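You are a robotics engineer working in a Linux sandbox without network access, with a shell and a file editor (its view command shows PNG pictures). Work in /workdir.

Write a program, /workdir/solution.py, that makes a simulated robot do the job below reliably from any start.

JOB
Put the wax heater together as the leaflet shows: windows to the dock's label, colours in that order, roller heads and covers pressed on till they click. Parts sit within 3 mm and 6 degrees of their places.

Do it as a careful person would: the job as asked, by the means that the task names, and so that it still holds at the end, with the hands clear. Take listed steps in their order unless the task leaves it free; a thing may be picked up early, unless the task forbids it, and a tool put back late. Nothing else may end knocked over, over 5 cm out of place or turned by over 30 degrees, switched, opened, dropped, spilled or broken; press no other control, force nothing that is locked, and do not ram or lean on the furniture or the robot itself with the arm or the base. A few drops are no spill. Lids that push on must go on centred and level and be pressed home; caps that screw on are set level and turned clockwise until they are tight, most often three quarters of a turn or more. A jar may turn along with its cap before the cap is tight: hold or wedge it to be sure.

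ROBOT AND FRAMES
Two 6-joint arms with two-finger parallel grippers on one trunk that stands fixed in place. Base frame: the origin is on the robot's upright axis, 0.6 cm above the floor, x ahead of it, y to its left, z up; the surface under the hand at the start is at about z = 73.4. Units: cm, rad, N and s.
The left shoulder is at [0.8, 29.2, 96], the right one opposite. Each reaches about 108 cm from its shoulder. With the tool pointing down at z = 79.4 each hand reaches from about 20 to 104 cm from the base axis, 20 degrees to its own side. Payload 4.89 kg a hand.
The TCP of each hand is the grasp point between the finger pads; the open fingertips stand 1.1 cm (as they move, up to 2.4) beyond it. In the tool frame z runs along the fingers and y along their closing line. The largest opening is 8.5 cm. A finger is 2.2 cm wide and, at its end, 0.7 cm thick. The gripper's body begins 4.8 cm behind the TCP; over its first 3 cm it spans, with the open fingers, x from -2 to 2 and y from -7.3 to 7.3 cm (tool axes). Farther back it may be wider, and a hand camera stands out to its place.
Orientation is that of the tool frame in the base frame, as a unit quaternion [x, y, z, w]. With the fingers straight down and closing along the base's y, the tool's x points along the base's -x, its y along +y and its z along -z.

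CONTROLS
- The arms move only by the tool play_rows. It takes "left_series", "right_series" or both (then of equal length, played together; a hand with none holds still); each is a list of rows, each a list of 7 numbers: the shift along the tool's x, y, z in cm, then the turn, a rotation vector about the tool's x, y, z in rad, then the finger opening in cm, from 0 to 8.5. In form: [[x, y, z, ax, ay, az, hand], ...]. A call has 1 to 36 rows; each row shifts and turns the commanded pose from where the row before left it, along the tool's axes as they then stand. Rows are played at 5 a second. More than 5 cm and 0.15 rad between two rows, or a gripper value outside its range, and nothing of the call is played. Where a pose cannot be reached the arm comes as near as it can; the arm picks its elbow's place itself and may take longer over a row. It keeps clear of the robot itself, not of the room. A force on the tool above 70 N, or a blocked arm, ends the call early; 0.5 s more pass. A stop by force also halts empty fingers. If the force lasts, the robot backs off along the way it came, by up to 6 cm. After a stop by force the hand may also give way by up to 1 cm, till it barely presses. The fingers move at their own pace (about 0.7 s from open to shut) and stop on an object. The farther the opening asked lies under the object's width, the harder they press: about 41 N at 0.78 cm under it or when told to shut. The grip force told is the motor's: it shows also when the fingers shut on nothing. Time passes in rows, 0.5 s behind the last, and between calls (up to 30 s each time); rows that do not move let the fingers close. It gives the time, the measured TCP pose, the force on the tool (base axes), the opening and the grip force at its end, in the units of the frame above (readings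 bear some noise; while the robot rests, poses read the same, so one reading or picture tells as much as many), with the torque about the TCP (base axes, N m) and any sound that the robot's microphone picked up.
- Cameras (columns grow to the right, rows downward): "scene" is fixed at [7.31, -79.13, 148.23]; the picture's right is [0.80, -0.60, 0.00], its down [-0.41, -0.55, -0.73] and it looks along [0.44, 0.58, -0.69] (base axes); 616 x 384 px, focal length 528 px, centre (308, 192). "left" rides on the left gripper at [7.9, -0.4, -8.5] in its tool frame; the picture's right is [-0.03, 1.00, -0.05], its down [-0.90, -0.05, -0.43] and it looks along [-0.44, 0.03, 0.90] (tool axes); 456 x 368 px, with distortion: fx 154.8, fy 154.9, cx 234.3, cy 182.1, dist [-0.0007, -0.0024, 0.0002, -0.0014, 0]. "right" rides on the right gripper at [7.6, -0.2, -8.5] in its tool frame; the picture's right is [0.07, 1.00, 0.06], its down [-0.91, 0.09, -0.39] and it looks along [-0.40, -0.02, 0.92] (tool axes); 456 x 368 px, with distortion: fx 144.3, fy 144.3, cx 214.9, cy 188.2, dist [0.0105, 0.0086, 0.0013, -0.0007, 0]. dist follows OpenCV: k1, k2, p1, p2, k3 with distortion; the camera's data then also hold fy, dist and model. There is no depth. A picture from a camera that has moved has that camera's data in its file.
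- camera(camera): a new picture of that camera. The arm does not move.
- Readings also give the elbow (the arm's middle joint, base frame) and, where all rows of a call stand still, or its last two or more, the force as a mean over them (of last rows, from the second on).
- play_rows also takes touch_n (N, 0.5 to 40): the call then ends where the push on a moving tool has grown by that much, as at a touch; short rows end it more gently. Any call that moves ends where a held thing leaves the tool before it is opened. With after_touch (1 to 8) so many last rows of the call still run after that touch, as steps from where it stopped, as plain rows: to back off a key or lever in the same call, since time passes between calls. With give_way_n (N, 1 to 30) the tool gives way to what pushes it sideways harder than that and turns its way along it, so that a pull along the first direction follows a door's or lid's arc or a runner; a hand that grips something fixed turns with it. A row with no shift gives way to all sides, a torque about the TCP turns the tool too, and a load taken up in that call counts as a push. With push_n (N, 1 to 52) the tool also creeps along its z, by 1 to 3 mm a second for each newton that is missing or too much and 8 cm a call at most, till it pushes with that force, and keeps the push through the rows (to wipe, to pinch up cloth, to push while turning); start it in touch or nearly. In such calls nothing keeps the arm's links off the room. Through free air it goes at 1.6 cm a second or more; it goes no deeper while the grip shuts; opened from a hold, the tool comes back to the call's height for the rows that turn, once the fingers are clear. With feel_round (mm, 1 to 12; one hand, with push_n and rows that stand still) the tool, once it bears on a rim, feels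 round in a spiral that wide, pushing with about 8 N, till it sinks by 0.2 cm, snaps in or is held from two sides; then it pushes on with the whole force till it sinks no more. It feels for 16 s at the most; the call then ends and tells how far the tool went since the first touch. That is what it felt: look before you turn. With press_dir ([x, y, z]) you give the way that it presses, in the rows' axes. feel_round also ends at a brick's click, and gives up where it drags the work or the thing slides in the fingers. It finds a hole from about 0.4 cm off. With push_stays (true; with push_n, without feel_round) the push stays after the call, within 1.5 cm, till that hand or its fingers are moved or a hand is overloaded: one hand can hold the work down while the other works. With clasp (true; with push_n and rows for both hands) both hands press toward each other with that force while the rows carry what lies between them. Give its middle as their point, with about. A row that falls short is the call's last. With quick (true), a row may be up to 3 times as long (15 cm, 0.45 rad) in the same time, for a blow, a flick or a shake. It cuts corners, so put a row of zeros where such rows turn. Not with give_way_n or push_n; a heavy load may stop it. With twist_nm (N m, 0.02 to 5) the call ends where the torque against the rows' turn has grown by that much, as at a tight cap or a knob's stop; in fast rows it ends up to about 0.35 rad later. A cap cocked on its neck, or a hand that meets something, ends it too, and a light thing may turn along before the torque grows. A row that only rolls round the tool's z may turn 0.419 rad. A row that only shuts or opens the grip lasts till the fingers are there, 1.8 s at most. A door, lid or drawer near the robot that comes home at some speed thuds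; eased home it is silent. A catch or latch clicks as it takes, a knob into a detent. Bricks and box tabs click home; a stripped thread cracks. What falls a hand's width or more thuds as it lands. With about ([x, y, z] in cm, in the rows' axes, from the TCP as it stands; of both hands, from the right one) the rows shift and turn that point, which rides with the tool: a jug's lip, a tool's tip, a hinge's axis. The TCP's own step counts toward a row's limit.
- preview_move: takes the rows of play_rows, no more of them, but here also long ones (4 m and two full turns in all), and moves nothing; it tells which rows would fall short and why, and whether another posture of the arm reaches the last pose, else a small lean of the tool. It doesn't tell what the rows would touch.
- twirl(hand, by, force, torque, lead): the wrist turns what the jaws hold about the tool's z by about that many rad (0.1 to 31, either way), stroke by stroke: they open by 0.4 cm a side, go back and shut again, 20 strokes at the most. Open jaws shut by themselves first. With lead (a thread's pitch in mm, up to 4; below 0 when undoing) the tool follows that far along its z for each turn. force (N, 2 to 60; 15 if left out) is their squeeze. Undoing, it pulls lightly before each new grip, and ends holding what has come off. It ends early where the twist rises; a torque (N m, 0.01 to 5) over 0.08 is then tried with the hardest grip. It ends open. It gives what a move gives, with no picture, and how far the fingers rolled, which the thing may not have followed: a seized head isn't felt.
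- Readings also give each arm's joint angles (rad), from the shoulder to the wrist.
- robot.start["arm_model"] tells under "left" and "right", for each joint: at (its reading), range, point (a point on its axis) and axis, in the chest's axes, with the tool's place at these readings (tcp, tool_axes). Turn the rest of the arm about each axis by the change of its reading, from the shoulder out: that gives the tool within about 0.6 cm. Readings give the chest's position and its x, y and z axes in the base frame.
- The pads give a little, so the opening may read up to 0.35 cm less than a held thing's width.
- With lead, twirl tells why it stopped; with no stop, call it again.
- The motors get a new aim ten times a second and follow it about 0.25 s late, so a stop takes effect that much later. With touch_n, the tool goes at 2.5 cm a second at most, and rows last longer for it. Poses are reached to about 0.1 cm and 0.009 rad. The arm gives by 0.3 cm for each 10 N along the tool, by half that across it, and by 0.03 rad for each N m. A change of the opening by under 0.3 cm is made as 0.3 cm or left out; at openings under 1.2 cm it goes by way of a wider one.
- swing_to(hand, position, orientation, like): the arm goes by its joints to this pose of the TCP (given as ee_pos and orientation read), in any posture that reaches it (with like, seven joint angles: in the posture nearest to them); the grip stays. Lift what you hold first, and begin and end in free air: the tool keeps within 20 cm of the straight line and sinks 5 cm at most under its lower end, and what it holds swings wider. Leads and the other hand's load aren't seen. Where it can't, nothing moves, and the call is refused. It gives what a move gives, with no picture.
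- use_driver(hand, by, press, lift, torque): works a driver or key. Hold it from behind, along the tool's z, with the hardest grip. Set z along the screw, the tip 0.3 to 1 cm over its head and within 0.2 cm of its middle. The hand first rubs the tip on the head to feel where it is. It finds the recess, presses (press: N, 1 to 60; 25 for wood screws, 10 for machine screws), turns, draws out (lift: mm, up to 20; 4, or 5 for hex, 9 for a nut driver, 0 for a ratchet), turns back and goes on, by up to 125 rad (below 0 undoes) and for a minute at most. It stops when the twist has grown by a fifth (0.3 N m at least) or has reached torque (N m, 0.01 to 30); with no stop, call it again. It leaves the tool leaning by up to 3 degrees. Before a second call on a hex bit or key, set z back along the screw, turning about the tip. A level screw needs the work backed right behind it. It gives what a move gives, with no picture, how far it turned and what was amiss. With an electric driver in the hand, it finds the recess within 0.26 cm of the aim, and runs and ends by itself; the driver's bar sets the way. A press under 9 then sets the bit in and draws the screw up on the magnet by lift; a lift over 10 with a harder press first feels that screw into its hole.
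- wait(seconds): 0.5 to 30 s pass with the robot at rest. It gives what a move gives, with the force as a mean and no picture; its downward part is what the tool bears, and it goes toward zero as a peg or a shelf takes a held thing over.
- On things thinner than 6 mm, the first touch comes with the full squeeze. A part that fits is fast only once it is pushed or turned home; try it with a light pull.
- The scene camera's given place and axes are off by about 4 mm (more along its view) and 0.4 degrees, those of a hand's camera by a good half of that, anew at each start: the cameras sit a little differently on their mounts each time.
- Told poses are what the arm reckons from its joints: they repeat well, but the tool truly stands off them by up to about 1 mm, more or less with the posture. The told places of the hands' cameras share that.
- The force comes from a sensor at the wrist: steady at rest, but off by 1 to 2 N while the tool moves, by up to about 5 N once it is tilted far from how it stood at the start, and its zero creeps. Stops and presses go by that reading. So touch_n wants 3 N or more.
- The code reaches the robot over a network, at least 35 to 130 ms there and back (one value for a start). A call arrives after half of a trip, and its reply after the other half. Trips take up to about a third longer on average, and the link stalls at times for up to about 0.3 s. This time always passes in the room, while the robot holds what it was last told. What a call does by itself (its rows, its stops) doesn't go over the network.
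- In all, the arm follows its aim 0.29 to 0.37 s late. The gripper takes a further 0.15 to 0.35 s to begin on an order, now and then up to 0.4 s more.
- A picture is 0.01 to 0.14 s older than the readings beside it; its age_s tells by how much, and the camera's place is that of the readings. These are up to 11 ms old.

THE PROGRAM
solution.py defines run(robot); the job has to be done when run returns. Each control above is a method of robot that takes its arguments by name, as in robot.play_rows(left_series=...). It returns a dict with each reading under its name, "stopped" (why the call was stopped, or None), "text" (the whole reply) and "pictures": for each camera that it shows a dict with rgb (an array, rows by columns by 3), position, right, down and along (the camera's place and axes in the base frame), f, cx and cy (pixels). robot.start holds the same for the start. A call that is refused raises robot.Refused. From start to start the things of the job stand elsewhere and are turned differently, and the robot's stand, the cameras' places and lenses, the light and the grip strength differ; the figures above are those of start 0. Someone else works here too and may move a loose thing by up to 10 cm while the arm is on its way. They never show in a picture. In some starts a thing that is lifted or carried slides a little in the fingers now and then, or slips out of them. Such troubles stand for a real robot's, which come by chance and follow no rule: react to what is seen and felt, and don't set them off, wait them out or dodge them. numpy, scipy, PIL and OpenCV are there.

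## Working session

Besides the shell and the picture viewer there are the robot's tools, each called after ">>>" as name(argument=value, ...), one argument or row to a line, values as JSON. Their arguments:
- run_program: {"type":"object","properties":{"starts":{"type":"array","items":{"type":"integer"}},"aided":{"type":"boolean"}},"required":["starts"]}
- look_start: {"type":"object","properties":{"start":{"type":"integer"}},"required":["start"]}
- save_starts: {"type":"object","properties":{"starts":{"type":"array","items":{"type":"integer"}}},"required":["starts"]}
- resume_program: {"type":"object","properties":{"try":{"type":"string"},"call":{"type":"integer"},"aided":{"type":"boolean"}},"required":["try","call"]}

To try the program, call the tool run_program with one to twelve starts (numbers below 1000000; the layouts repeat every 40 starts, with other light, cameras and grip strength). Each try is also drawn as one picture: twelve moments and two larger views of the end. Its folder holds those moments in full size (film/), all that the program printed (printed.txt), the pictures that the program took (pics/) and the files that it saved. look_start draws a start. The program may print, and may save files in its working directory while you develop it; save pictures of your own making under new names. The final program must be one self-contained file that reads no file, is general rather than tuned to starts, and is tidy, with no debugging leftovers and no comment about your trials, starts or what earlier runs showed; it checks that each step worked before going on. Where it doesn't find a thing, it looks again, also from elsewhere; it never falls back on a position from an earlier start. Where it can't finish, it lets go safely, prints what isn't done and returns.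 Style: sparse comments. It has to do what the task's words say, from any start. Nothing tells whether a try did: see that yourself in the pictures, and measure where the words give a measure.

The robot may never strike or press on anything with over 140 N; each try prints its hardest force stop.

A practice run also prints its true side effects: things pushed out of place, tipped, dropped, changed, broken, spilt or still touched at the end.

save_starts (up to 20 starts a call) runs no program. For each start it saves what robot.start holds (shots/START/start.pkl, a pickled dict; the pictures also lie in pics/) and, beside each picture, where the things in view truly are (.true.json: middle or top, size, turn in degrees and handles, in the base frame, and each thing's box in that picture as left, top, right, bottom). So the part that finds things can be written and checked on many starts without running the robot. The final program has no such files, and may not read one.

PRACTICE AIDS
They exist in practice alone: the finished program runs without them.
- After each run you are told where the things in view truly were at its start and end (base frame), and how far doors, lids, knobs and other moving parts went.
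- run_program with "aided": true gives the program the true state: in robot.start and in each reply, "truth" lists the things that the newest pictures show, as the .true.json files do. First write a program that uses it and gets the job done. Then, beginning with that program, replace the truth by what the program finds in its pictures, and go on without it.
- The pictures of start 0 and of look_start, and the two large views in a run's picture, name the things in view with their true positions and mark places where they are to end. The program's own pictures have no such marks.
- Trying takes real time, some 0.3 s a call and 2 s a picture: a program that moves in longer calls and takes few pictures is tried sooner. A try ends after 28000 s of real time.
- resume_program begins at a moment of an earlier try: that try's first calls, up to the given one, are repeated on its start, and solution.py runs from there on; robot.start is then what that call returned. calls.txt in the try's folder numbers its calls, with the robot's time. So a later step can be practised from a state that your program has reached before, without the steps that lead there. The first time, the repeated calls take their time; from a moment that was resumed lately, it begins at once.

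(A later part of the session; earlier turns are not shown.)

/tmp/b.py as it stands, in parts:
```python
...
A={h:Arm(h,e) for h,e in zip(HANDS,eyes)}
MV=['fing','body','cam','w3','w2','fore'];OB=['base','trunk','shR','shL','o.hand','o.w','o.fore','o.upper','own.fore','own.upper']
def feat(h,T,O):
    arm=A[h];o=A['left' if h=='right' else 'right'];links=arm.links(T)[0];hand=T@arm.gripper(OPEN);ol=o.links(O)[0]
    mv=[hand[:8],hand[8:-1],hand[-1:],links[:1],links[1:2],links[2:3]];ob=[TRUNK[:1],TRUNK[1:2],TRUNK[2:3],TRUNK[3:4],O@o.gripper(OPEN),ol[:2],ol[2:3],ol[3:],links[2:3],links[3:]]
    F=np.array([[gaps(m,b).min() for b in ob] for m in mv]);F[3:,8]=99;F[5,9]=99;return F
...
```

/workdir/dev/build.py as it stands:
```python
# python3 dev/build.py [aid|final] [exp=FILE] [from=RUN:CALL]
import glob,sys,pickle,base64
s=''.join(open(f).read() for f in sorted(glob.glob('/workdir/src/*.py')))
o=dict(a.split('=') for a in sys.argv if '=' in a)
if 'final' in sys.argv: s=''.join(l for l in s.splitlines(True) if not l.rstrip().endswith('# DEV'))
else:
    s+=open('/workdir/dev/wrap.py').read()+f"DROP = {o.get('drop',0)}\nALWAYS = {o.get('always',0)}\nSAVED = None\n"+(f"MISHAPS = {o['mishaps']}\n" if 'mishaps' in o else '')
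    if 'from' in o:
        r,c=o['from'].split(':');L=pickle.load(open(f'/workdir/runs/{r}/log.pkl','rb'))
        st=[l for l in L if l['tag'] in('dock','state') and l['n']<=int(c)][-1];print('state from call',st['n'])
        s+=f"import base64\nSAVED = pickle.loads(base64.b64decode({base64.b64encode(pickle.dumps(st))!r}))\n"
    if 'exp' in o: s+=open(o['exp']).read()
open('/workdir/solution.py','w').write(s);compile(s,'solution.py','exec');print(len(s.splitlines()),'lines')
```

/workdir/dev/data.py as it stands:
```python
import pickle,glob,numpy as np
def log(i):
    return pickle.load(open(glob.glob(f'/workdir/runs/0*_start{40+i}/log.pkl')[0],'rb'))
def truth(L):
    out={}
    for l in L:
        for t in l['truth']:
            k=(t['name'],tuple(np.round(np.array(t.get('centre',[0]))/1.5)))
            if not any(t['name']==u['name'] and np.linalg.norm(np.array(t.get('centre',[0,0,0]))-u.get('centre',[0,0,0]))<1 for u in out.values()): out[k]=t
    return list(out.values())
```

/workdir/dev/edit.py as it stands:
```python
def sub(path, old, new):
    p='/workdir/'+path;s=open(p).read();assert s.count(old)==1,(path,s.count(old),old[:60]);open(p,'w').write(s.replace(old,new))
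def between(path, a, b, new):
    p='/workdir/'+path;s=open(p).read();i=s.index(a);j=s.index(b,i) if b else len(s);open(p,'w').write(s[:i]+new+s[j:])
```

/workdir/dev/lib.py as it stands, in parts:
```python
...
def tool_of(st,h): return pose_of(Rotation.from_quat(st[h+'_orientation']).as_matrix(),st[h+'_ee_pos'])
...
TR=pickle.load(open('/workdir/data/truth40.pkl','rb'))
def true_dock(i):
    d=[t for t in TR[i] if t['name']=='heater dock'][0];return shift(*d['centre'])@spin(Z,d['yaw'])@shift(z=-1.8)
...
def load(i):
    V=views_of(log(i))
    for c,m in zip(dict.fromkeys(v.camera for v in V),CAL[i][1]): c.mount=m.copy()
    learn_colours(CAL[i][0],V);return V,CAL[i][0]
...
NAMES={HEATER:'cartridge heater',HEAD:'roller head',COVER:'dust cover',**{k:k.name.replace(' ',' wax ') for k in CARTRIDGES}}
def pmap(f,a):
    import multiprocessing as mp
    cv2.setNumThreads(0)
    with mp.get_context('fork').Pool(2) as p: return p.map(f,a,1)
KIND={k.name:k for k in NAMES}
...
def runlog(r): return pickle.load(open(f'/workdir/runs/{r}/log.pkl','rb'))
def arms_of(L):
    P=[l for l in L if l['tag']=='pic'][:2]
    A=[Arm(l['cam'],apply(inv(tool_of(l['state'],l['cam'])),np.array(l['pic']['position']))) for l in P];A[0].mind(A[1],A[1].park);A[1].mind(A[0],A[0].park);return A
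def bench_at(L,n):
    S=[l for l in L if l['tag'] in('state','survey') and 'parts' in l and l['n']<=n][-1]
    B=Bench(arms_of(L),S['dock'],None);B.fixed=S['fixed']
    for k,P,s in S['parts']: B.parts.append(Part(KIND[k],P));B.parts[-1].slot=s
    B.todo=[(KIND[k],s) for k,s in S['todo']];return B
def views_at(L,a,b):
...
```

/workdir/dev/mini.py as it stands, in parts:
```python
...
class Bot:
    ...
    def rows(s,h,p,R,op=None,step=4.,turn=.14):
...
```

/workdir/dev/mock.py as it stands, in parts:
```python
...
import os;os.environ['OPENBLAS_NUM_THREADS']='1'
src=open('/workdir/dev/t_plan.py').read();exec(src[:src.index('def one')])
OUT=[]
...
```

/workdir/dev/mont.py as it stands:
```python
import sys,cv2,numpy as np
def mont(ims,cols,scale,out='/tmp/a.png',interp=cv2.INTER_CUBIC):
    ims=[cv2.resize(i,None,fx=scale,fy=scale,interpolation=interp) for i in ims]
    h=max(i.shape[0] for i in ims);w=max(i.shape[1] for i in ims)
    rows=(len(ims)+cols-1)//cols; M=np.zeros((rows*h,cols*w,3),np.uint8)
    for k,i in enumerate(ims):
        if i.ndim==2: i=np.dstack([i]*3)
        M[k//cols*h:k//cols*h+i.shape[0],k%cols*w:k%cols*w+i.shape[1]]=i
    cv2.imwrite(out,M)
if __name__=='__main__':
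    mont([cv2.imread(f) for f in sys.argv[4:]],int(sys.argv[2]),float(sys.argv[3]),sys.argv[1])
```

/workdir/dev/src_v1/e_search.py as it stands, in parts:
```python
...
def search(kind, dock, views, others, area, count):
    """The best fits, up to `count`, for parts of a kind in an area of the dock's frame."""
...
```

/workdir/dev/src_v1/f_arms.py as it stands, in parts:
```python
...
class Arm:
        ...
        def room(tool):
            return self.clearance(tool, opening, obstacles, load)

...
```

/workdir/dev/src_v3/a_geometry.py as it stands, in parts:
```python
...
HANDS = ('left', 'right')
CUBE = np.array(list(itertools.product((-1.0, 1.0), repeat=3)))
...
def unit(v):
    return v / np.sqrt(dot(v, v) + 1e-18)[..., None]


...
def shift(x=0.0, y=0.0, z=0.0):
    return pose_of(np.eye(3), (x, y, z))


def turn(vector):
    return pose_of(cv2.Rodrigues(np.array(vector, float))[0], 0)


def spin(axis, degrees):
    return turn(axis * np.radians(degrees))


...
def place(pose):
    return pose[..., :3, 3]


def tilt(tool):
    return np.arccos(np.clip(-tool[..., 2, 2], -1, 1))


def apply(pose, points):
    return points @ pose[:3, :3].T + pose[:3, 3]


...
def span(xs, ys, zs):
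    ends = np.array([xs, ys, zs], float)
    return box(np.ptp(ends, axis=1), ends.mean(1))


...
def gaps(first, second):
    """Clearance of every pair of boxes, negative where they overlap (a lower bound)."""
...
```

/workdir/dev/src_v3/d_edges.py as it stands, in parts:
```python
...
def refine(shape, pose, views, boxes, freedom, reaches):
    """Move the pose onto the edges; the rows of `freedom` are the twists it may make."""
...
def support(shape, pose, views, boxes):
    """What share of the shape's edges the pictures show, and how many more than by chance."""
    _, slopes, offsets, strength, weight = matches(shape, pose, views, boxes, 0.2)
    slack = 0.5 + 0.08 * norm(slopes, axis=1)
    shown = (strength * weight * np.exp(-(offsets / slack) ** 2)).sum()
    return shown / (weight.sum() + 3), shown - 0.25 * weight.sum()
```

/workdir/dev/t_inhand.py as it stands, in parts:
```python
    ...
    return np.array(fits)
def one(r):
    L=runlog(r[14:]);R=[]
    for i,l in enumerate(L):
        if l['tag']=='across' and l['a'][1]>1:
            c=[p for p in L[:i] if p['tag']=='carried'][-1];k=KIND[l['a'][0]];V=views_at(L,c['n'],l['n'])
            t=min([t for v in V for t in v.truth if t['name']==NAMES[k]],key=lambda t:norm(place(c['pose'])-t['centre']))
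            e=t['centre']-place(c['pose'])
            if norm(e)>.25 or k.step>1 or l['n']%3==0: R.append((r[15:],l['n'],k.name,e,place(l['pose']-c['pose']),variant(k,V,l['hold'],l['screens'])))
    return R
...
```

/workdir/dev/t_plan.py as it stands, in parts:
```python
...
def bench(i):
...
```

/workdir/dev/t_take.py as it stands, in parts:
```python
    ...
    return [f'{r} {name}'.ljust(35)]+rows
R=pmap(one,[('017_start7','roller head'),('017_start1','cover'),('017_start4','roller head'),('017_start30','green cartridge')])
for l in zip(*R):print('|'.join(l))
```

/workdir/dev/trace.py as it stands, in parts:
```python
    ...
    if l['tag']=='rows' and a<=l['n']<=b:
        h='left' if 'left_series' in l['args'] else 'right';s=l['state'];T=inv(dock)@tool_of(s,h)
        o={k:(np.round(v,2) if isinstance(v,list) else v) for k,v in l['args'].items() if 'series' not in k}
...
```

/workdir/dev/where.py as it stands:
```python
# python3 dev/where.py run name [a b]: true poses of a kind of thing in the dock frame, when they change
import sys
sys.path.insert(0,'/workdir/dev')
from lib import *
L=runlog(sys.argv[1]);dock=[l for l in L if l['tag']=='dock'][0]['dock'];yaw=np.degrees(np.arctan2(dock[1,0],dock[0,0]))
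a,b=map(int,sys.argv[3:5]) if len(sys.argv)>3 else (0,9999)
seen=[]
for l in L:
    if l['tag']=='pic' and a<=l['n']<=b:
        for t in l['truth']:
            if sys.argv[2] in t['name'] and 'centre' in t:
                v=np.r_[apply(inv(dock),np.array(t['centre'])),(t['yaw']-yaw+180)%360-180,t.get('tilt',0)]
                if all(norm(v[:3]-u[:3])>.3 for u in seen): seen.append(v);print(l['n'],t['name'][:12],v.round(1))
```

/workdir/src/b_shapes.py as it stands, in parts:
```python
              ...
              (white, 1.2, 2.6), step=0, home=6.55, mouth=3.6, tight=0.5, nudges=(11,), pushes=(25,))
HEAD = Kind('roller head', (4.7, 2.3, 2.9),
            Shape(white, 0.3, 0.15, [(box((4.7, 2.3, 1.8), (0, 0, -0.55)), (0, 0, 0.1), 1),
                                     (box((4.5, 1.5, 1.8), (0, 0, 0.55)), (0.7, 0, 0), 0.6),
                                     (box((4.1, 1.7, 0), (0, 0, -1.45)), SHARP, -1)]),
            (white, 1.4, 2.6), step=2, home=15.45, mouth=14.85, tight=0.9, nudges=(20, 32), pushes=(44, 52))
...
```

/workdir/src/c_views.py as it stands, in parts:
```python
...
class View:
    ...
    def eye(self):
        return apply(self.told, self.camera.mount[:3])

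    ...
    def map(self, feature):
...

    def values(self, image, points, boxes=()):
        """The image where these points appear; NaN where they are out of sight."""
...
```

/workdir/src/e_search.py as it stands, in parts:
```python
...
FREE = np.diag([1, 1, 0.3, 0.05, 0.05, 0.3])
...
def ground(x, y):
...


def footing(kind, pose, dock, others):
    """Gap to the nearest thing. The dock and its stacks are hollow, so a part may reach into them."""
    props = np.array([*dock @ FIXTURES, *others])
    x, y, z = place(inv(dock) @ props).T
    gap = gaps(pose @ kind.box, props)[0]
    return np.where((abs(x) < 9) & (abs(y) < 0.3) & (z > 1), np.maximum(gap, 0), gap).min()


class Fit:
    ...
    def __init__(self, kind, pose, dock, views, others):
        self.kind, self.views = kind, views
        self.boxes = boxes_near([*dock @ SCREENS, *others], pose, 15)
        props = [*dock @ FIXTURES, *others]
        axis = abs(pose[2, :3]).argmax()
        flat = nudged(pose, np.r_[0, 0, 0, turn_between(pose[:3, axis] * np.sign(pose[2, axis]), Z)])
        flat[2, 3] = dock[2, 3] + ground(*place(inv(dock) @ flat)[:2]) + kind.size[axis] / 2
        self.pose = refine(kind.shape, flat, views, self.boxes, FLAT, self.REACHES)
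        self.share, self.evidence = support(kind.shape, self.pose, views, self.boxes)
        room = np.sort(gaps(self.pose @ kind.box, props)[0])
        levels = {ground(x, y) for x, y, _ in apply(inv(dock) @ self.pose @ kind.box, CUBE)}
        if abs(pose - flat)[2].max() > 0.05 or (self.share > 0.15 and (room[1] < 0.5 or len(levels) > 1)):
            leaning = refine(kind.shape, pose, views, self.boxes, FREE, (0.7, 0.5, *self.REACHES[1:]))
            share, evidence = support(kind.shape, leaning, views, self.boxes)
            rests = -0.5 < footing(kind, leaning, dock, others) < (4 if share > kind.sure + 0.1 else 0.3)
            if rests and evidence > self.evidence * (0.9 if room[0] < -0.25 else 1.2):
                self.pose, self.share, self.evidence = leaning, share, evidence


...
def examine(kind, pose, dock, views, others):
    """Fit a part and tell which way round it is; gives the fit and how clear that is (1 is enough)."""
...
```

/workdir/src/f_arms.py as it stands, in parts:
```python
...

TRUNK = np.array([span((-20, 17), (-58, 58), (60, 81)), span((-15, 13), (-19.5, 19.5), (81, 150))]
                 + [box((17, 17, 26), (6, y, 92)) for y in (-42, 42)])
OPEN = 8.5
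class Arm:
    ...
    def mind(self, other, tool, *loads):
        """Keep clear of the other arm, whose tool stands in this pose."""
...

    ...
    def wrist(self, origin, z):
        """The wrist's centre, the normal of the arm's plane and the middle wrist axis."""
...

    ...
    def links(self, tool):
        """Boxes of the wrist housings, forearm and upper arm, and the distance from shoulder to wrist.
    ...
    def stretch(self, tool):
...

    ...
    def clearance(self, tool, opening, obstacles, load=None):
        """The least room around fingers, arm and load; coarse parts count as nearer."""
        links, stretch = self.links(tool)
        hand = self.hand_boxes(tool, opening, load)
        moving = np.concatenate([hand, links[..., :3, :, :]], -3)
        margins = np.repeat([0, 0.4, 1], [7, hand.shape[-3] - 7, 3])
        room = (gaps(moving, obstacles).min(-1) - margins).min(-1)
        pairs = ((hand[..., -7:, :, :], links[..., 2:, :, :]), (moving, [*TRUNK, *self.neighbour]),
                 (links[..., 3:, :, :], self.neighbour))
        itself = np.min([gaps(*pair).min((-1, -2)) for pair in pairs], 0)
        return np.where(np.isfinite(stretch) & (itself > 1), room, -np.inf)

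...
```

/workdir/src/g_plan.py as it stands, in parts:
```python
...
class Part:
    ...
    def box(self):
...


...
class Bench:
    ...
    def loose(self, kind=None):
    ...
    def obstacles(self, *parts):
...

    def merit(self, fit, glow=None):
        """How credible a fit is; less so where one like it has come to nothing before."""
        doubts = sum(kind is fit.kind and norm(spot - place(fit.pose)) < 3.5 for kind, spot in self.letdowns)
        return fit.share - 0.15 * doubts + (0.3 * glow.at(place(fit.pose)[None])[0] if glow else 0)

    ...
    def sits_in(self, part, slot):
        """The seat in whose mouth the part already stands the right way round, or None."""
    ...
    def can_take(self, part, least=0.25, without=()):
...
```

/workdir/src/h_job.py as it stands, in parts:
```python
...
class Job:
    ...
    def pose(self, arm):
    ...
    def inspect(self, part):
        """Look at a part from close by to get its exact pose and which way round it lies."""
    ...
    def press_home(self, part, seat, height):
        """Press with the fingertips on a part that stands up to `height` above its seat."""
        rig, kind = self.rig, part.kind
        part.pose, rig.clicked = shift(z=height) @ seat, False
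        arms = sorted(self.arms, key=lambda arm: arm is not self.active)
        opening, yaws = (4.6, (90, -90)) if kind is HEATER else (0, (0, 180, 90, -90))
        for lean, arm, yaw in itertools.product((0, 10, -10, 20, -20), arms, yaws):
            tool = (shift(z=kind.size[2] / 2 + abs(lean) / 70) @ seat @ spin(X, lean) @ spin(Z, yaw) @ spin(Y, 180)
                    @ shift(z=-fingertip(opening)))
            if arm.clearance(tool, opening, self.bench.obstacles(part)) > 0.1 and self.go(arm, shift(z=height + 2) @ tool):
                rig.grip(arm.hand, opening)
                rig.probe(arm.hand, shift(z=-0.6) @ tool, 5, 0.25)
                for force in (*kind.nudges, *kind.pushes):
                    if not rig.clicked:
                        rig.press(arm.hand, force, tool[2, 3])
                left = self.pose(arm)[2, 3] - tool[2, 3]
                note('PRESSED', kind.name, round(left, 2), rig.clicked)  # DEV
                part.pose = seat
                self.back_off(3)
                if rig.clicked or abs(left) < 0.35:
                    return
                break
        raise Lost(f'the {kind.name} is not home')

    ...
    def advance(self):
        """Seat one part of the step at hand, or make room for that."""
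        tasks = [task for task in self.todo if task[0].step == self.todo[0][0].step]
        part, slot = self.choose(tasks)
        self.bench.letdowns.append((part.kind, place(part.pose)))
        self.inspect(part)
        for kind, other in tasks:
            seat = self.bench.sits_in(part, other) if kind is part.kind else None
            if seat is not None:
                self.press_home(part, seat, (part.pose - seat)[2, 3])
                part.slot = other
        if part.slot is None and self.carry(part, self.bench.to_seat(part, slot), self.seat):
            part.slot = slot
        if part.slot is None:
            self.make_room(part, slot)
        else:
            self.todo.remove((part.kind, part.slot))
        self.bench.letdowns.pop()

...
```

View /tmp/m.png

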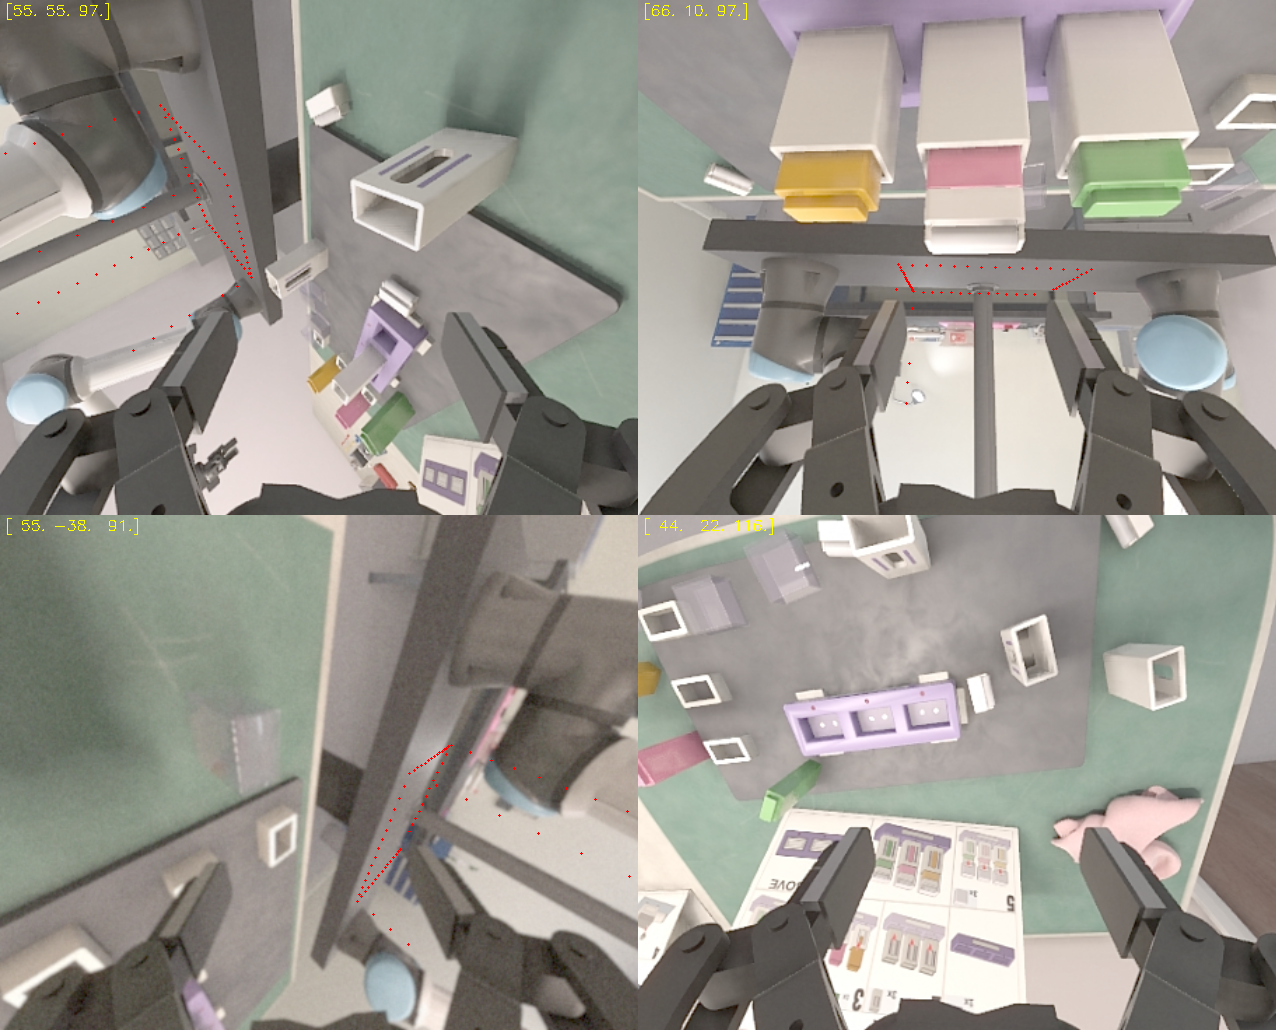

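```bash
cd /workdir; cp -r src dev/src_v4; cat > /tmp/e.py <<'E'
import sys;sys.path.insert(0,'dev')
from edit import *
f='src/f_arms.py'
sub(f,"span((-15, 13), (-19.5, 19.5), (81, 150))","span((-15, 6), (-12, 12), (81, 150))")
sub(f,"""        pairs = ((hand[..., -7:, :, :], links[..., 2:, :, :]), (moving, [*TRUNK, *self.neighbour]),
                 (links[..., 3:, :, :], self.neighbour))
        itself = np.min([gaps(*pair).min((-1, -2)) for pair in pairs], 0)
        return np.where(np.isfinite(stretch) & (itself > 1), room, -np.inf)""",
"""        forearm, upper_arm = links[..., 2:3, :, :], links[..., 3:, :, :]
        pairs = ((hand[..., -7:, :, :], forearm, 1), (moving[..., :-1, :, :], upper_arm, 2.6),
                 (moving, [*TRUNK, *self.neighbour], 1), (upper_arm, self.neighbour, 1))
        apart = np.all([gaps(first, second).min((-1, -2)) > margin for first, second, margin in pairs], 0)
        return np.where(np.isfinite(stretch) & apart, room, -np.inf)""")
E
python3 /tmp/e.py; cat > /tmp/c.py <<'E'
exec(open('/tmp/b.py').read().split('ok=[]')[0])
far=[box((1,1,1),(500,0,0))];n=collections.Counter()
for h,P,O,t in D:
    A[h].mind(A['left' if h=='right' else 'right'],O);okk=np.isfinite(A[h].clearance(P,OPEN,far))
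    if t.startswith('every'): n['ok',bool(okk[-1]),bool(np.isfinite(A[h].stretch(P[-1])))]+=1
    else:
        r=int(re.search(r'row (\d+):',t).group(1));n['bad',bool(okk[r])]+=1
        if okk[r]: F=feat(h,P[r],O);print(h,place(P[r]),[(MV[i],OB[j],F[i,j].round(1).item()) for i,j in np.argwhere(F<5)],t[30:110])
print(n)
E
python3 /tmp/c.py; python3 /tmp/a.py | grep -E "obs |^(True|False)"
```

```text
Counter({('ok', True, True): 734, ('ok', False, True): 194, ('bad', False): 88, ('ok', False, False): 84})
True True 0 38
(60, 1) obs 1.3 self -3.6 trunk/nb 3.0 -10 0 23 upper 23.0
(60, -1) obs -3.9 self 1.9 trunk/nb 3.0 -10 0 23 upper 23.0
(52, 1) obs 1.3 self -2.7 trunk/nb 3.0 -10 0 23 upper 25.4
(52, -1) obs -2.3 self 2.3 trunk/nb 3.0 -10 0 23 upper 25.4
(45, 1) obs 1.2 self -1.7 trunk/nb 3.0 -10 0 23 upper 27.7
(45, -1) obs -0.5 self 2.6 trunk/nb 3.0 -10 0 23 upper 27.7
(37, 1) obs 1.3 self -0.6 trunk/nb 2.7 -1 3 23 upper 29.8
(37, -1) obs 1.3 self 2.9 trunk/nb 2.7 -1 3 23 upper 29.8
(30, 1) obs 1.3 self 0.6 trunk/nb 0.6 -1 3 23 upper 31.6
(30, -1) obs 1.3 self 3.1 trunk/nb 0.6 -1 3 23 upper 31.6
(22, 1) obs 1.4 self 2.0 trunk/nb -1.1 -1 3 23 upper 32.9
(22, -1) obs 1.4 self 3.4 trunk/nb -1.1 -1 3 23 upper 32.9
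(-53, -1) obs 1.3 self -4.0 trunk/nb -2.1 -2 3 23 upper 42.2
(-60, -1) obs 1.3 self -2.6 trunk/nb 0.8 -2 3 23 upper 41.9
```

```bash
cd /workdir; sed -i 's/box((17, 17, 26), (6, y, 92))/box((14, 14, 24), (6, y, 91))/' src/f_arms.py; python3 /tmp/c.py; cat > dev/t_take2.py <<'E'
# near the shoulders: which share of lying parts can be taken?
src=open('/workdir/dev/t_plan.py').read();exec(src[:src.index('def one')])
def one(a):
    i,name=a;B=bench(i);B.parts=[];D=B.dock;k=KIND[name];rng=np.random.default_rng(1);rows=[]
    for y in range(-9,-24,-3):
        row=''
        for x in range(-48,52,4):
            c=0;n=0
            for _ in range(4):
                P=shift(x+rng.uniform(-1.5,1.5),y+rng.uniform(-1.5,1.5),0)@spin(Z,rng.uniform(0,360))@spin(X,90)
                P[2,3]=max(ground(*q[:2]) for q in apply(P@k.box,CUBE))+k.size[1]/2;p=Part(k,D@P)
                if gaps(p.box,B.obstacles()).min()>-.05: c+=not B.can_take(p)
            row+='.1234'[c]
        rows.append(row)
    return [f'{i} {name} {D[0,3]:.0f}'.ljust(25)]+rows
print(sorted((round(true_dock(i)[0,3]),i) for i in range(40)))
print(sorted((round(min(norm(np.array(t['centre'][:2])-(6,s)) for s in(42,-42) for t in TR[i] if t['name'] in NAMES.values())),i) for i in range(40))[:10])
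R=pmap(one,[(20,'heater'),(20,'roller head'),(20,'cover'),(20,'green cartridge')])
for l in zip(*R):print('|'.join(l))
E
time python3 dev/t_take2.py
```

```text
Counter({('ok', True, True): 755, ('ok', False, True): 173, ('bad', False): 88, ('ok', False, False): 84})
[(46, 24), (47, 20), (48, 4), (48, 11), (48, 14), (50, 9), (50, 39), (51, 0), (52, 6), (52, 8), (52, 13), (52, 15), (52, 17), (52, 23), (52, 38), (54, 12), (54, 31), (58, 28), (60, 27), (60, 30), (61, 29), (62, 3), (63, 26), (63, 34), (65, 2), (69, 33), (70, 18), (70, 19), (71, 7), (71, 22), (71, 25), (72, 36), (78, 35), (79, 37), (80, 1), (80, 5), (80, 16), (80, 21), (82, 32), (83, 10)]
[(21, 20), (24, 14), (25, 24), (26, 11), (27, 0), (27, 12), (29, 4), (29, 8), (31, 23), (31, 38)]
20 heater 47             |20 roller head 47        |20 cover 47              |20 green cartridge 47    
.........................|.........................|.........................|..............1..........
.........................|...................1.....|.........................|.........................
.........................|.........................|.........................|1........................
.1.......................|.........................|.........................|.1.......................
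11.......1...............|....................1....|.........................|21.......................
real	1m24.603s
user	2m45.101s
sys	0m0.088s
```

```bash
cd /workdir; cat > /tmp/a2.py <<'E'
import sys
sys.path.insert(0,'/workdir/dev')
from lib import *
L=runlog('021_start12');B=bench_at(L,690);arm=B.arms[1]
for n in (631,688,691,692):
  s=[l for l in L if l['n']==n and l['tag']=='rows'][0]['state'];T=tool_of(s,'right');l=arm.links(T)[0]
  G=gaps(l,B.obstacles());print(n,np.degrees(tilt(T)).round(1),s['right_joint angles'],s['right_elbow'],G.min(1),G.argmin(1),len(B.fixed))
print((inv(B.dock)@l)[:,:3,3]); print([(p.kind.name,place(inv(B.dock)@p.pose)) for p in B.loose()]);print(gaps(l,TRUNK),B.dock)
E
python3 /tmp/a2.py; python3 dev/where.py 021_start12 cover 0 720
```

```text
631 75.3 [0.756, 0.757, 0.0, 2.058, 4.063, 2.204, 0.194] [26.81, -21.49, 126.89] [5.59 4.21 4.19 6.93] [30 32 32 20] 21
688 79.3 [0.75, 0.827, 0.0, 2.026, 4.189, 2.201, 0.134] [28.39, -20.19, 124.81] [3.27 2.43 3.01 6.77] [29 30 30 20] 21
691 81.7 [0.752, 0.871, 0.0, 2.004, 4.262, 2.21, 0.117] [29.32, -19.29, 123.39] [1.82 1.   1.4  6.76] [29 30 30 20] 21
692 81.8 [0.752, 0.843, 0.0, 2.009, 4.243, 2.21, 0.115] [28.71, -19.8, 124.3] [2.97 2.16 2.41 6.76] [29 30 30 20] 21
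[[  8.28 -25.79  16.29]
 [ 14.14 -22.44  11.37]
 [ 22.87 -22.84  30.15]
 [ 25.21 -48.03  34.79]]
[('cover', array([  6.11, -18.55,   1.7 ])), ('cover', array([ 17.02, -16.35,   1.7 ])), ('roller head', array([-34.59, -15.32,   0.08])), ('cover', array([ 31.23, -19.73,   1.26]))]
[[ 4.63 15.63 25.54 30.15]
 [ 3.56 14.56 14.68 30.29]
 [ 4.22 15.22  8.22 39.8 ]
 [ 6.53  2.52 -2.49 35.39]] [[ 0.1   0.99 -0.   53.7 ]
 [-0.99  0.1  -0.    8.52]
 [-0.    0.    1.   75.35]
 [ 0.    0.    0.    1.  ]]
1 dust cover [ 31.1 -19.7   1.4 140.2  99. ]
1 dust cover [  6.1 -18.6   1.6  10.2  90. ]
1 dust cover [ 17.  -16.5   1.6 -87.8  90. ]
```

```bash
cd /workdir; cat > /tmp/a3.py <<'E'
import sys,os
sys.path.insert(0,'/workdir/dev')
from lib import *
def one(r):
    L=pickle.load(open(r,'rb'));out=[];A=arms_of(L)
    t=[(l['n'],x) for l in L if l['tag']=='rows' for x in l['state']['text'].splitlines() if 'leant' in x]
    low=(99,)
    for l in L:
        if l['tag']=='rows' and 'push_n' in l['args']:
            try: B=bench_at(L,l['n'])
            except Exception: break
            h='left' if 'left_series' in l['args'] else 'right';T=tool_of(l['state'],h);G=gaps(A[HANDS.index(h)].links(T)[0][:3],B.obstacles())
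            low=min(low,(G.min().round(1).item(),l['n'],round(np.degrees(tilt(T))),*map(int,np.unravel_index(G.argmin(),G.shape))))
    return (r[14:-8],low,t[:2]) if t or low[0]<4 else None
for x in pmap(one,sorted(glob.glob('/workdir/runs/0[12]*/log.pkl'))):
    if x: print(x)
E
sed -i 's/^def one(r):/def one(r):\n    if "023" in r: return None/' /tmp/a3.py; python3 /tmp/a3.py 2>&1 | tail -30; cat >> /tmp/a2.py <<'E'
model=pickle.load(open('runs/023_start20/prev.pkl','rb'))[2]['right']
def fk(q):
    M=np.eye(4);out=[]
    for a,p,ax,v in zip(model['at'],model['point'],model['axis'],q):
        out.append(apply(M,np.array(p))+96*Z);M=M@shift(*p)@turn(np.array(ax)*(v-a))@shift(*-np.array(p))
    return np.array(out+[apply(M,np.array(model['tcp']))+96*Z])
s=[l for l in L if l['n']==691 and l['tag']=='rows'][0]['state'];print(apply(inv(B.dock),fk(s['right_joint angles']))[3:]);T=tool_of(s,'right')
c,n,ax=arm.wrist(place(T),T[:3,2]);k=c-10*unit(ax);print(apply(inv(B.dock),np.array([k-arm.offset*n,k,c,place(T)])))
E
python3 /tmp/a2.py | tail -9
```

```text
Traceback (most recent call last):
  File "/tmp/a3.py", line 6, in one
    L=pickle.load(open(r,'rb'));out=[];A=arms_of(L)
                                         ~~~~~~~^^^
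  File "/workdir/dev/lib.py", line 47, in arms_of
    A=[Arm(l['cam'],apply(inv(tool_of(l['state'],l['cam'])),np.array(l['pic']['position']))) for l in P];A[0].mind(A[1],A[1].park);A[1].mind(A[0],A[0].park);return A
                                                                                                         ~^^^
IndexError: list index out of range
"""

The above exception was the direct cause of the following exception:

Traceback (most recent call last):
  File "/tmp/a3.py", line 16, in <module>
    for x in pmap(one,sorted(glob.glob('/workdir/runs/0[12]*/log.pkl'))):
             ~~~~^^^^^^^^^^^^^^^^^^^^^^^^^^^^^^^^^^^^^^^^^^^^^^^^^^^^^^^
  File "/workdir/dev/lib.py", line 34, in pmap
    with mp.get_context('fork').Pool(2) as p: return p.map(f,a,1)
                                                     ~~~~~^^^^^^^
IndexError: list index out of range
[[ 25.2  -27.1   48.02]
 [ 18.95 -18.89  10.21]
 [  8.84 -26.59  10.21]
 [  7.7  -15.24  18.58]
 [  7.65  -1.19  16.49]]
[[ 19.5  -18.49  10.22]
 [  8.85 -26.62  10.22]
 [  7.75 -25.18  20.06]
 [  7.63  -1.24  16.55]]
```

```bash
cd /workdir; sed -i "s/runs\/0\[12\]\*\/log.pkl'))/runs\/01[6-9]*\/log.pkl')+glob.glob('\/workdir\/runs\/02[01]*\/log.pkl'))/" /tmp/a3.py; sed -i "s/ and 'push_n' in l\['args'\]:/ and ('push_n' in l['args'] or 'touch_n' in l['args']):/; s/low\[0\]<4/low[0]<5/" /tmp/a3.py; python3 /tmp/a3.py 2>&1 | tail -40
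```

```text
('017_start12', (3.6, 377, 18, 0, 27), [])
('017_start20', (3.5, 148, 15, 2, 18), [])
('017_start26', (1.6, 509, 45, 2, 23), [])
('017_start30', (2.5, 213, 15, 2, 20), [])
('017_start4', (1.5, 395, 16, 2, 20), [])
('017_start7', (2.4, 384, 15, 2, 20), [])
('017_start9', (3.5, 90, 0, 0, 18), [])
('018_start10', (2.2, 413, 22, 0, 32), [])
('018_start11', (1.9, 196, 15, 2, 20), [])
('018_start13', (3.6, 316, 75, 0, 31), [])
('018_start14', (2.5, 342, 53, 0, 18), [])
('018_start16', (1.5, 379, 29, 1, 30), [])
('018_start17', (2.1, 451, 45, 1, 32), [])
('018_start19', (3.6, 312, 45, 2, 32), [])
('018_start5', (2.8, 398, 22, 0, 28), [])
('019_start17', (2.0, 506, 45, 1, 30), [])
('019_start19', (2.6, 496, 44, 1, 30), [])
('019_start21', (1.9, 372, 37, 0, 27), [])
('019_start22', (2.8, 63, 30, 2, 22), [])
('019_start23', (1.6, 186, 68, 0, 20), [])
('019_start24', (1.8, 310, 53, 1, 14), [])
('019_start25', (1.9, 262, 78, 1, 32), [])
('019_start27', (3.5, 216, 69, 1, 30), [])
('020_start28', (2.0, 429, 45, 0, 32), [])
('020_start29', (2.7, 297, 23, 0, 29), [])
('020_start31', (3.6, 289, 22, 2, 18), [])
('020_start32', (1.4, 232, 75, 1, 0), [])
('020_start33', (3.3, 369, 8, 1, 28), [])
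('020_start34', (3.5, 350, 30, 1, 26), [])
('020_start35', (2.7, 361, 23, 0, 28), [])
('020_start36', (2.2, 362, 45, 0, 18), [])
('020_start37', (2.3, 492, 30, 0, 31), [])
('020_start38', (2.0, 334, 37, 0, 18), [])
('021_start1', (2.5, 368, 76, 1, 32), [])
('021_start12', (1.0, 691, 82, 1, 30), [(691, 'the right forearm leant on something, up to 4 N'), (692, 'the right forearm leant on something, up to 83 N')])
('021_start26', (1.5, 289, 45, 2, 22), [])
('021_start39', (2.1, 285, 22, 2, 25), [])
('021_start4', (1.6, 247, 16, 2, 20), [])
('021_start7', (1.6, 258, 29, 2, 20), [])
('021_start9', (2.2, 522, 53, 0, 18), [])
```

```bash
cd /workdir; cat > /tmp/e.py <<'E'
import sys;sys.path.insert(0,'dev')
from edit import *
sub('src/f_arms.py',"margins = np.repeat([0, 0.4, 1], [7, hand.shape[-3] - 7, 3])","margins = np.repeat([0, 0.4, 1.3, 2.3], [7, hand.shape[-3] - 7, 1, 2])")
f='src/e_search.py'
sub(f,"""    gap = gaps(pose @ kind.box, props)[0]
""","""    gap = gaps([pose @ solid for solid, _, _ in kind.shape.solids], props).min(0)
""")
sub(f,"""        if abs(pose - flat)[2].max() > 0.05 or (self.share > 0.15 and (room[1] < 0.5 or len(levels) > 1)):
            leaning = refine(kind.shape, pose, views, self.boxes, FREE, (0.7, 0.5, *self.REACHES[1:]))
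            share, evidence = support(kind.shape, leaning, views, self.boxes)
            rests = -0.5 < footing(kind, leaning, dock, others) < (4 if share > kind.sure + 0.1 else 0.3)
            if rests and evidence > self.evidence * (0.9 if room[0] < -0.25 else 1.2):
                self.pose, self.share, self.evidence = leaning, share, evidence
""","""        starts, needed = [], self.evidence * (0.9 if room[0] < -0.25 else 1.2)
        if abs(pose - flat)[2].max() > 0.05 or (self.share > 0.15 and (room[1] < 0.5 or len(levels) > 1)):
            starts.append(pose)
        if kind is HEAD and axis == 1 and self.share > 0.15:
            # A head also rests tipped onto its roller.
            starts.append(self.pose @ shift(z=0.5) @ spin(X, 27 * np.sign(pose[2, 1])))
        for start in starts:
            leaning = refine(kind.shape, start, views, self.boxes, FREE, (0.7, 0.5, *self.REACHES[1:]))
            share, evidence = support(kind.shape, leaning, views, self.boxes)
            rests = -0.5 < footing(kind, leaning, dock, others) < (4 if share > kind.sure + 0.1 else 0.3)
            if rests and evidence > needed:
                self.pose, self.share, self.evidence, needed = leaning, share, evidence, evidence
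""")
f='src/g_plan.py'
sub(f,'''    def merit(self, fit, glow=None):
        """How credible a fit is; less so where one like it has come to nothing before."""
        doubts = sum(kind is fit.kind and norm(spot - place(fit.pose)) < 3.5 for kind, spot in self.letdowns)
        return fit.share - 0.15 * doubts +''','''    def doubts(self, part):
        """How often a part of this kind in this place has come to nothing."""
        return sum(kind is part.kind and norm(spot - place(part.pose)) < 3.5 for kind, spot in self.letdowns)

    def merit(self, fit, glow=None):
        return fit.share - 0.15 * self.doubts(fit) +''')
f='src/h_job.py'
sub(f,"if rig.clicked or abs(left) < 0.35:","if rig.clicked or -0.35 < left < (0.03 if kind.clicks else 0.25):")
sub(f,"""        self.bench.letdowns.append((part.kind, place(part.pose)))
        self.inspect(part)
        for kind, other in tasks:
            seat = self.bench.sits_in(part, other) if kind is part.kind else None
""","""        anew = self.bench.doubts(part) % 2
        self.bench.letdowns.append((part.kind, place(part.pose)))
        self.inspect(part)
        for kind, other in tasks:
            seat = self.bench.sits_in(part, other) if kind is part.kind and not anew else None
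""")
E
python3 /tmp/e.py; cat > dev/t_head.py <<'E'
import sys
sys.path.insert(0,'/workdir/dev')
from lib import *
def one(r):
    L=pickle.load(open(r,'rb'));out=[];dock=[l for l in L if l['tag']=='dock'][0]['dock']
    for i,l in enumerate(L):
        if l['tag']=='inspect' and l['a'][0]=='roller head' and 'others' in l:
            P=[p for p in L[:i] if p['tag']=='pic'][-l['a'][1]:];V=views_at(L,P[0]['n'],P[-1]['n'])
            T=[t for v in V for t in v.truth if t['name']=='roller head']
            if not T: continue
            t=min(T,key=lambda t:norm(place(l['before'])-t['centre']))
            if norm(place(l['before'])-t['centre'])>2: continue
            f,m=examine(HEAD,l['before'],dock,V,l['others']);ti=np.degrees(np.arccos(np.clip(f.pose[2,2],-1,1)))
            out.append((r[14:-8],l['n'],t['tilt'],round(ti),round(f.share,2),round(m,1),f.pose[:3,:3].T@(t['centre']-place(f.pose))))
    return out
R=sum(pmap(one,sorted(glob.glob('/workdir/runs/01[7-9]*/log.pkl')+glob.glob('/workdir/runs/02[01]*/log.pkl'))),[])
print(len(R),np.percentile([r[4] for r in R],[0,5,50]),np.percentile([r[5] for r in R],[0,5,50]))
for r in R:
    if r[2] not in(0,90) or abs(r[2]-r[3])>2 or norm(r[6])>.2 or r[5]<2: print(*r)
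E
python3 dev/t_head.py
```

```text
214 [0.34 0.51 0.59] [0.   0.77 3.3 ]
017_start12 371 117 117 0.66 4.7 [ 0.   -0.07  0.04]
017_start12 434 117 117 0.66 5.9 [-0.05 -0.06  0.04]
017_start12 497 90 90 0.51 1.9 [-0.08 -0.01  0.11]
017_start12 571 0 0 0.39 13.1 [-0.2   0.01  0.01]
017_start12 613 0 0 0.36 13.1 [-0.25  0.05  0.01]
017_start20 56 90 90 0.63 1.3 [0.05 0.03 0.1 ]
017_start20 66 90 90 0.62 1.2 [0.02 0.03 0.03]
017_start26 506 90 90 0.61 1.9 [-0.04  0.04 -0.  ]
017_start4 531 94 93 0.63 4.4 [ 0.04  0.02 -0.03]
017_start4 633 117 118 0.7 6.0 [-0.07  0.07  0.05]
017_start4 675 117 115 0.71 4.6 [ 0.09 -0.12  0.02]
017_start7 530 90 90 0.57 1.7 [-0.06 -0.03 -0.04]
017_start9 56 90 90 0.59 0.1 [ 0.02 -0.04 -0.01]
018_start10 311 90 90 0.64 1.9 [0.02 0.01 0.08]
018_start11 237 90 111 0.47 0.0 [ 0.01  0.42 -0.46]
018_start11 268 90 90 0.68 1.7 [ 0.02  0.01 -0.05]
018_start11 298 90 90 0.56 1.4 [ 0.01 -0.01 -0.03]
018_start13 430 90 90 0.6 1.9 [-0.01 -0.08  0.05]
018_start14 219 90 105 0.53 0.3 [-0.06  0.11 -0.96]
018_start14 269 90 90 0.57 1.9 [0.03 0.02 0.04]
018_start16 295 90 102 0.54 0.2 [-0.02  0.05 -0.96]
018_start17 55 90 90 0.68 0.8 [ 0.03 -0.05  0.07]
018_start17 349 90 90 0.58 1.7 [0.03 0.05 0.06]
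018_start5 57 90 90 0.68 1.9 [0.04 0.03 0.06]
018_start5 309 90 90 0.63 0.7 [-0.   -0.03  0.02]
018_start5 342 117 117 0.71 4.9 [-0.01  0.15  0.08]
019_start17 57 90 90 0.65 0.0 [ 0.04 -0.06  0.09]
019_start17 407 90 90 0.54 1.2 [0.04 0.06 0.08]
019_start19 306 90 90 0.6 0.6 [-0.03 -0.06  0.03]
019_start21 312 90 118 0.56 0.2 [-0.02  0.36 -0.29]
019_start22 59 90 117 0.53 0.1 [-0.09 -0.28 -0.3 ]
019_start23 250 90 90 0.56 1.6 [0.   0.03 0.03]
019_start23 267 90 90 0.56 1.3 [-0.03  0.03  0.03]
019_start23 296 90 90 0.62 1.3 [ 0.01 -0.03  0.03]
019_start23 314 90 90 0.59 1.7 [-0.01 -0.03  0.08]
019_start24 259 90 90 0.64 1.4 [ 0.1   0.06 -0.04]
019_start24 352 90 90 0.62 1.1 [ 0.08  0.06 -0.01]
019_start25 221 90 90 0.58 1.7 [ 0.04 -0.18  0.06]
019_start25 292 90 90 0.58 4.1 [0.07 0.18 0.06]
020_start28 335 117 116 0.72 5.6 [ 0.01 -0.11  0.02]
020_start29 216 90 88 0.66 3.6 [-0.08  0.16 -0.1 ]
020_start29 273 90 90 0.51 1.8 [ 0.13 -0.09  0.03]
020_start32 55 90 90 0.61 1.2 [-0.01 -0.01  0.05]
020_start32 268 90 90 0.58 0.8 [-0.05 -0.01  0.06]
020_start32 296 90 117 0.56 0.8 [ 0.05 -0.34 -0.33]
020_start33 383 90 90 0.6 1.3 [-0.   -0.    0.06]
020_start35 289 90 90 0.61 1.9 [-0.01  0.02  0.01]
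020_start35 357 90 90 0.58 1.8 [ 0.02  0.02 -0.01]
020_start36 286 71 112 0.47 3.8 [ 0.01  0.06 -1.05]
021_start1 227 90 90 0.57 1.7 [0.01 0.01 0.04]
021_start12 370 117 116 0.63 5.0 [ 0.04 -0.01  0.05]
021_start12 464 29 43 0.52 5.5 [-0.    0.1   0.05]
021_start12 504 90 90 0.62 0.9 [-0.03  0.    0.12]
021_start12 616 117 118 0.69 4.8 [-0.04  0.07  0.1 ]
021_start39 56 90 90 0.66 1.0 [ 0.04 -0.03  0.03]
021_start39 280 90 90 0.57 1.9 [-0.01 -0.03  0.09]
021_start39 379 117 117 0.7 4.3 [ 0.01 -0.1   0.05]
021_start9 57 90 90 0.61 0.2 [ 0.03 -0.07  0.01]
021_start9 310 90 65 0.57 0.3 [ 0.03  0.2  -0.39]
021_start9 344 90 90 0.54 0.8 [-0.02 -0.07 -0.02]
021_start9 402 117 118 0.7 4.8 [0.08 0.07 0.12]
```

```bash
cd /workdir; cat > /tmp/e.py <<'E'
import sys;sys.path.insert(0,'dev')
from edit import *
f='src/e_search.py'
between(f,"        starts, needed = []","\n\ndef resting","""        self.evidence *= 0.75 if room[0] < -0.25 else 1
        starts = []
        if abs(pose - flat)[2].max() > 0.05 or (self.share > 0.15 and (room[1] < 0.5 or len(levels) > 1)):
            starts.append(pose)
        if kind is HEAD and axis == 1 and self.share > 0.15:
            # A head also rests tipped onto its roller.
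            starts.append(self.pose @ shift(z=0.5) @ spin(X, 27 * np.sign(pose[2, 1])))
        for start in starts:
            leaning = refine(kind.shape, start, views, self.boxes, FREE, (0.7, 0.5, *self.REACHES[1:]))
            share, evidence = support(kind.shape, leaning, views, self.boxes)
            evidence *= 0.72 if kind is HEAD else 0.83
            rests = -0.5 < footing(kind, leaning, dock, others) < (4 if share > kind.sure + 0.1 else 0.3)
            if rests and evidence > self.evidence:
                self.pose, self.share, self.evidence = leaning, share, evidence
""")
E
cat dev/edit.py; python3 /tmp/e.py; grep -n -A36 "^class Fit" src/e_search.py | tail -12; python3 dev/t_head.py
```

```text
def sub(path, old, new):
    p='/workdir/'+path;s=open(p).read();assert s.count(old)==1,(path,s.count(old),old[:60]);open(p,'w').write(s.replace(old,new))
def between(path, a, b, new):
    p='/workdir/'+path;s=open(p).read();i=s.index(a);j=s.index(b,i) if b else len(s);open(p,'w').write(s[:i]+new+s[j:])
146-            evidence *= 0.72 if kind is HEAD else 0.83
147-            rests = -0.5 < footing(kind, leaning, dock, others) < (4 if share > kind.sure + 0.1 else 0.3)
148-            if rests and evidence > self.evidence:
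149-                self.pose, self.share, self.evidence = leaning, share, evidence
150-
151-
152-def resting(kind, dock, views, others, area, count):
153-    """Fits for up to `count` parts of a kind that rest on a face in an area of the dock's frame."""
154-    for _, pose in guesses(kind, dock, views, [*dock @ FIXTURES[2:], *others], area, 4 + 3 * count):
155-        near = nearest_views(views, pose)
156-        for flip in kind.flips if near else ():
157-            yield Fit(kind, pose @ flip, dock, near, others)
214 [0.34 0.51 0.59] [1.1 3.1 5. ]
017_start12 371 117 117 0.66 4.7 [ 0.   -0.07  0.04]
017_start12 434 117 117 0.66 5.9 [-0.05 -0.06  0.04]
017_start12 571 0 0 0.39 13.1 [-0.2   0.01  0.01]
017_start12 613 0 0 0.36 13.1 [-0.25  0.05  0.01]
017_start4 531 94 93 0.63 4.4 [ 0.04  0.02 -0.03]
017_start4 633 117 118 0.7 6.0 [-0.07  0.07  0.05]
017_start4 675 117 115 0.71 4.6 [ 0.09 -0.12  0.02]
018_start5 342 117 117 0.71 4.9 [-0.01  0.15  0.08]
019_start24 335 90 90 0.61 1.1 [ 0.03  0.06 -0.02]
019_start25 292 90 90 0.58 5.8 [0.07 0.18 0.06]
020_start28 335 117 116 0.72 5.6 [ 0.01 -0.11  0.02]
020_start36 286 71 112 0.47 3.8 [ 0.01  0.06 -1.05]
021_start12 370 117 116 0.63 5.0 [ 0.04 -0.01  0.05]
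021_start12 464 29 43 0.52 5.5 [-0.    0.1   0.05]
021_start12 616 117 118 0.69 4.8 [-0.04  0.07  0.1 ]
021_start39 379 117 117 0.7 4.3 [ 0.01 -0.1   0.05]
021_start9 402 117 118 0.7 4.8 [0.08 0.07 0.12]
```

```bash
cd /workdir; cat dev/t_locate.py; (time python3 dev/mock.py) > /tmp/mock.txt 2>&1; grep -E "TROUBLE|STOP|left [1-9]|--|v[0-2] |sweep|real" /tmp/mock.txt | cut -c1-250; grep -E "^20:" /tmp/mock.txt; grep -o MOVE /tmp/mock.txt | wc -l
```

```text
# replay surveys: python3 dev/t_locate.py 'glob' | RUN:CALL ...
import os;os.environ['OPENBLAS_NUM_THREADS']='1'
exec(open('/workdir/dev/lib.py').read())
FOUND=[]
def note(tag,*a,**k): FOUND.append(a)
def truth_at(L,n,cnt):
    T={}
    for p in [p for p in L if p['tag']=='pic' and p['n']<=n][-cnt:]:
        for t in p['truth']:
            if t['name'] in NAMES.values() and not any(k[0]==t['name'] and norm(np.subtract(k[1:],t['centre']))<.6 for k in T): T[(t['name'],*t['centre'])]=t
    return T
def fresh(r,L,n):
    B=bench_at(L,n)
    if r<'018': B.fixed[-3]=leaflet_box(B.dock,views_at(L,3,[l['n'] for l in L if l['tag']=='dock'][0]))
    return B
def cases(g):
    for r in sorted(glob.glob('/workdir/runs/'+g)):
        L=runlog(r[14:]);S=[l for l in L if l['tag']=='survey'];last=None
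        for a,b in zip(S[1:],S[2:]+[None]):
            if b and b['a'][1]>a['a'][1]+6 and b['n']-a['n']<45: continue
            T=set(truth_at(L,a['n'],a['a'][1]))
            if last is None or any(min(norm(np.subtract(k[1:],j[1:])) for j in last)>1 for k in T): yield f"{r[14:]}:{a['n']}"
            last=T
def one(c):
    r,n=c.split(':');n=int(n);L=runlog(r);S=[l for l in L if l['tag']=='survey' and l['n']<=n][-1];cnt=S['a'][1]
    first=[p['n'] for p in L if p['tag']=='pic' and p['n']<=n][-cnt]
    B=fresh(r,L,n);V=views_at(L,first,n);T=list(truth_at(L,n,cnt).values());del L;t0=time.time();FOUND.clear()
    sure=B.locate(B.todo,V);I=inv(B.dock);o=[]
    o+=[] if sure else ['unsure'];sh={id(p):tuple(map(float,f[1::2])) for p,f in zip(B.loose(),FOUND)}
    for p in B.parts:
        m=[t for t in T if t['name']==NAMES[p.kind] and norm(place(p.pose)-t['centre'])<.8]
        if m: T.remove(m[0])
        elif p.slot is None: o.append(f"PHANTOM {p.kind.name} {place(I@p.pose).round(1)} {sh[id(p)]}")
    o+=[f"missed {t['name'][-9:]} {apply(I,np.array(t['centre'])).round(1)} {t['tilt']}" for t in T]
    return f"{c} v{cnt} {time.time()-t0:.0f}s "+'; '.join(o)
if __name__=='__main__':
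    C=sum([[a] if ':' in a else list(cases(a)) for a in sys.argv[1:]],[])
    R=pmap(one,C);print(len(R),'cases');print('\n'.join(x for x in R if not x.endswith('s ')))
real	7m39.898s
20: left 0 rows 2337 risk 2.2x439 legs 3.6 routes 148/0 8s cpu 32s MOVE roller head early MOVE cover early MOVE heater 0.25 MOVE pink cartridge 0.25 MOVE roller head 0.25 X 14 14 14
97
```

```bash
cd /workdir; timeout 560 python3 dev/t_locate.py '021_*' | cut -c1-220; python3 dev/build.py
```

```text
23 cases

1937 lines
```

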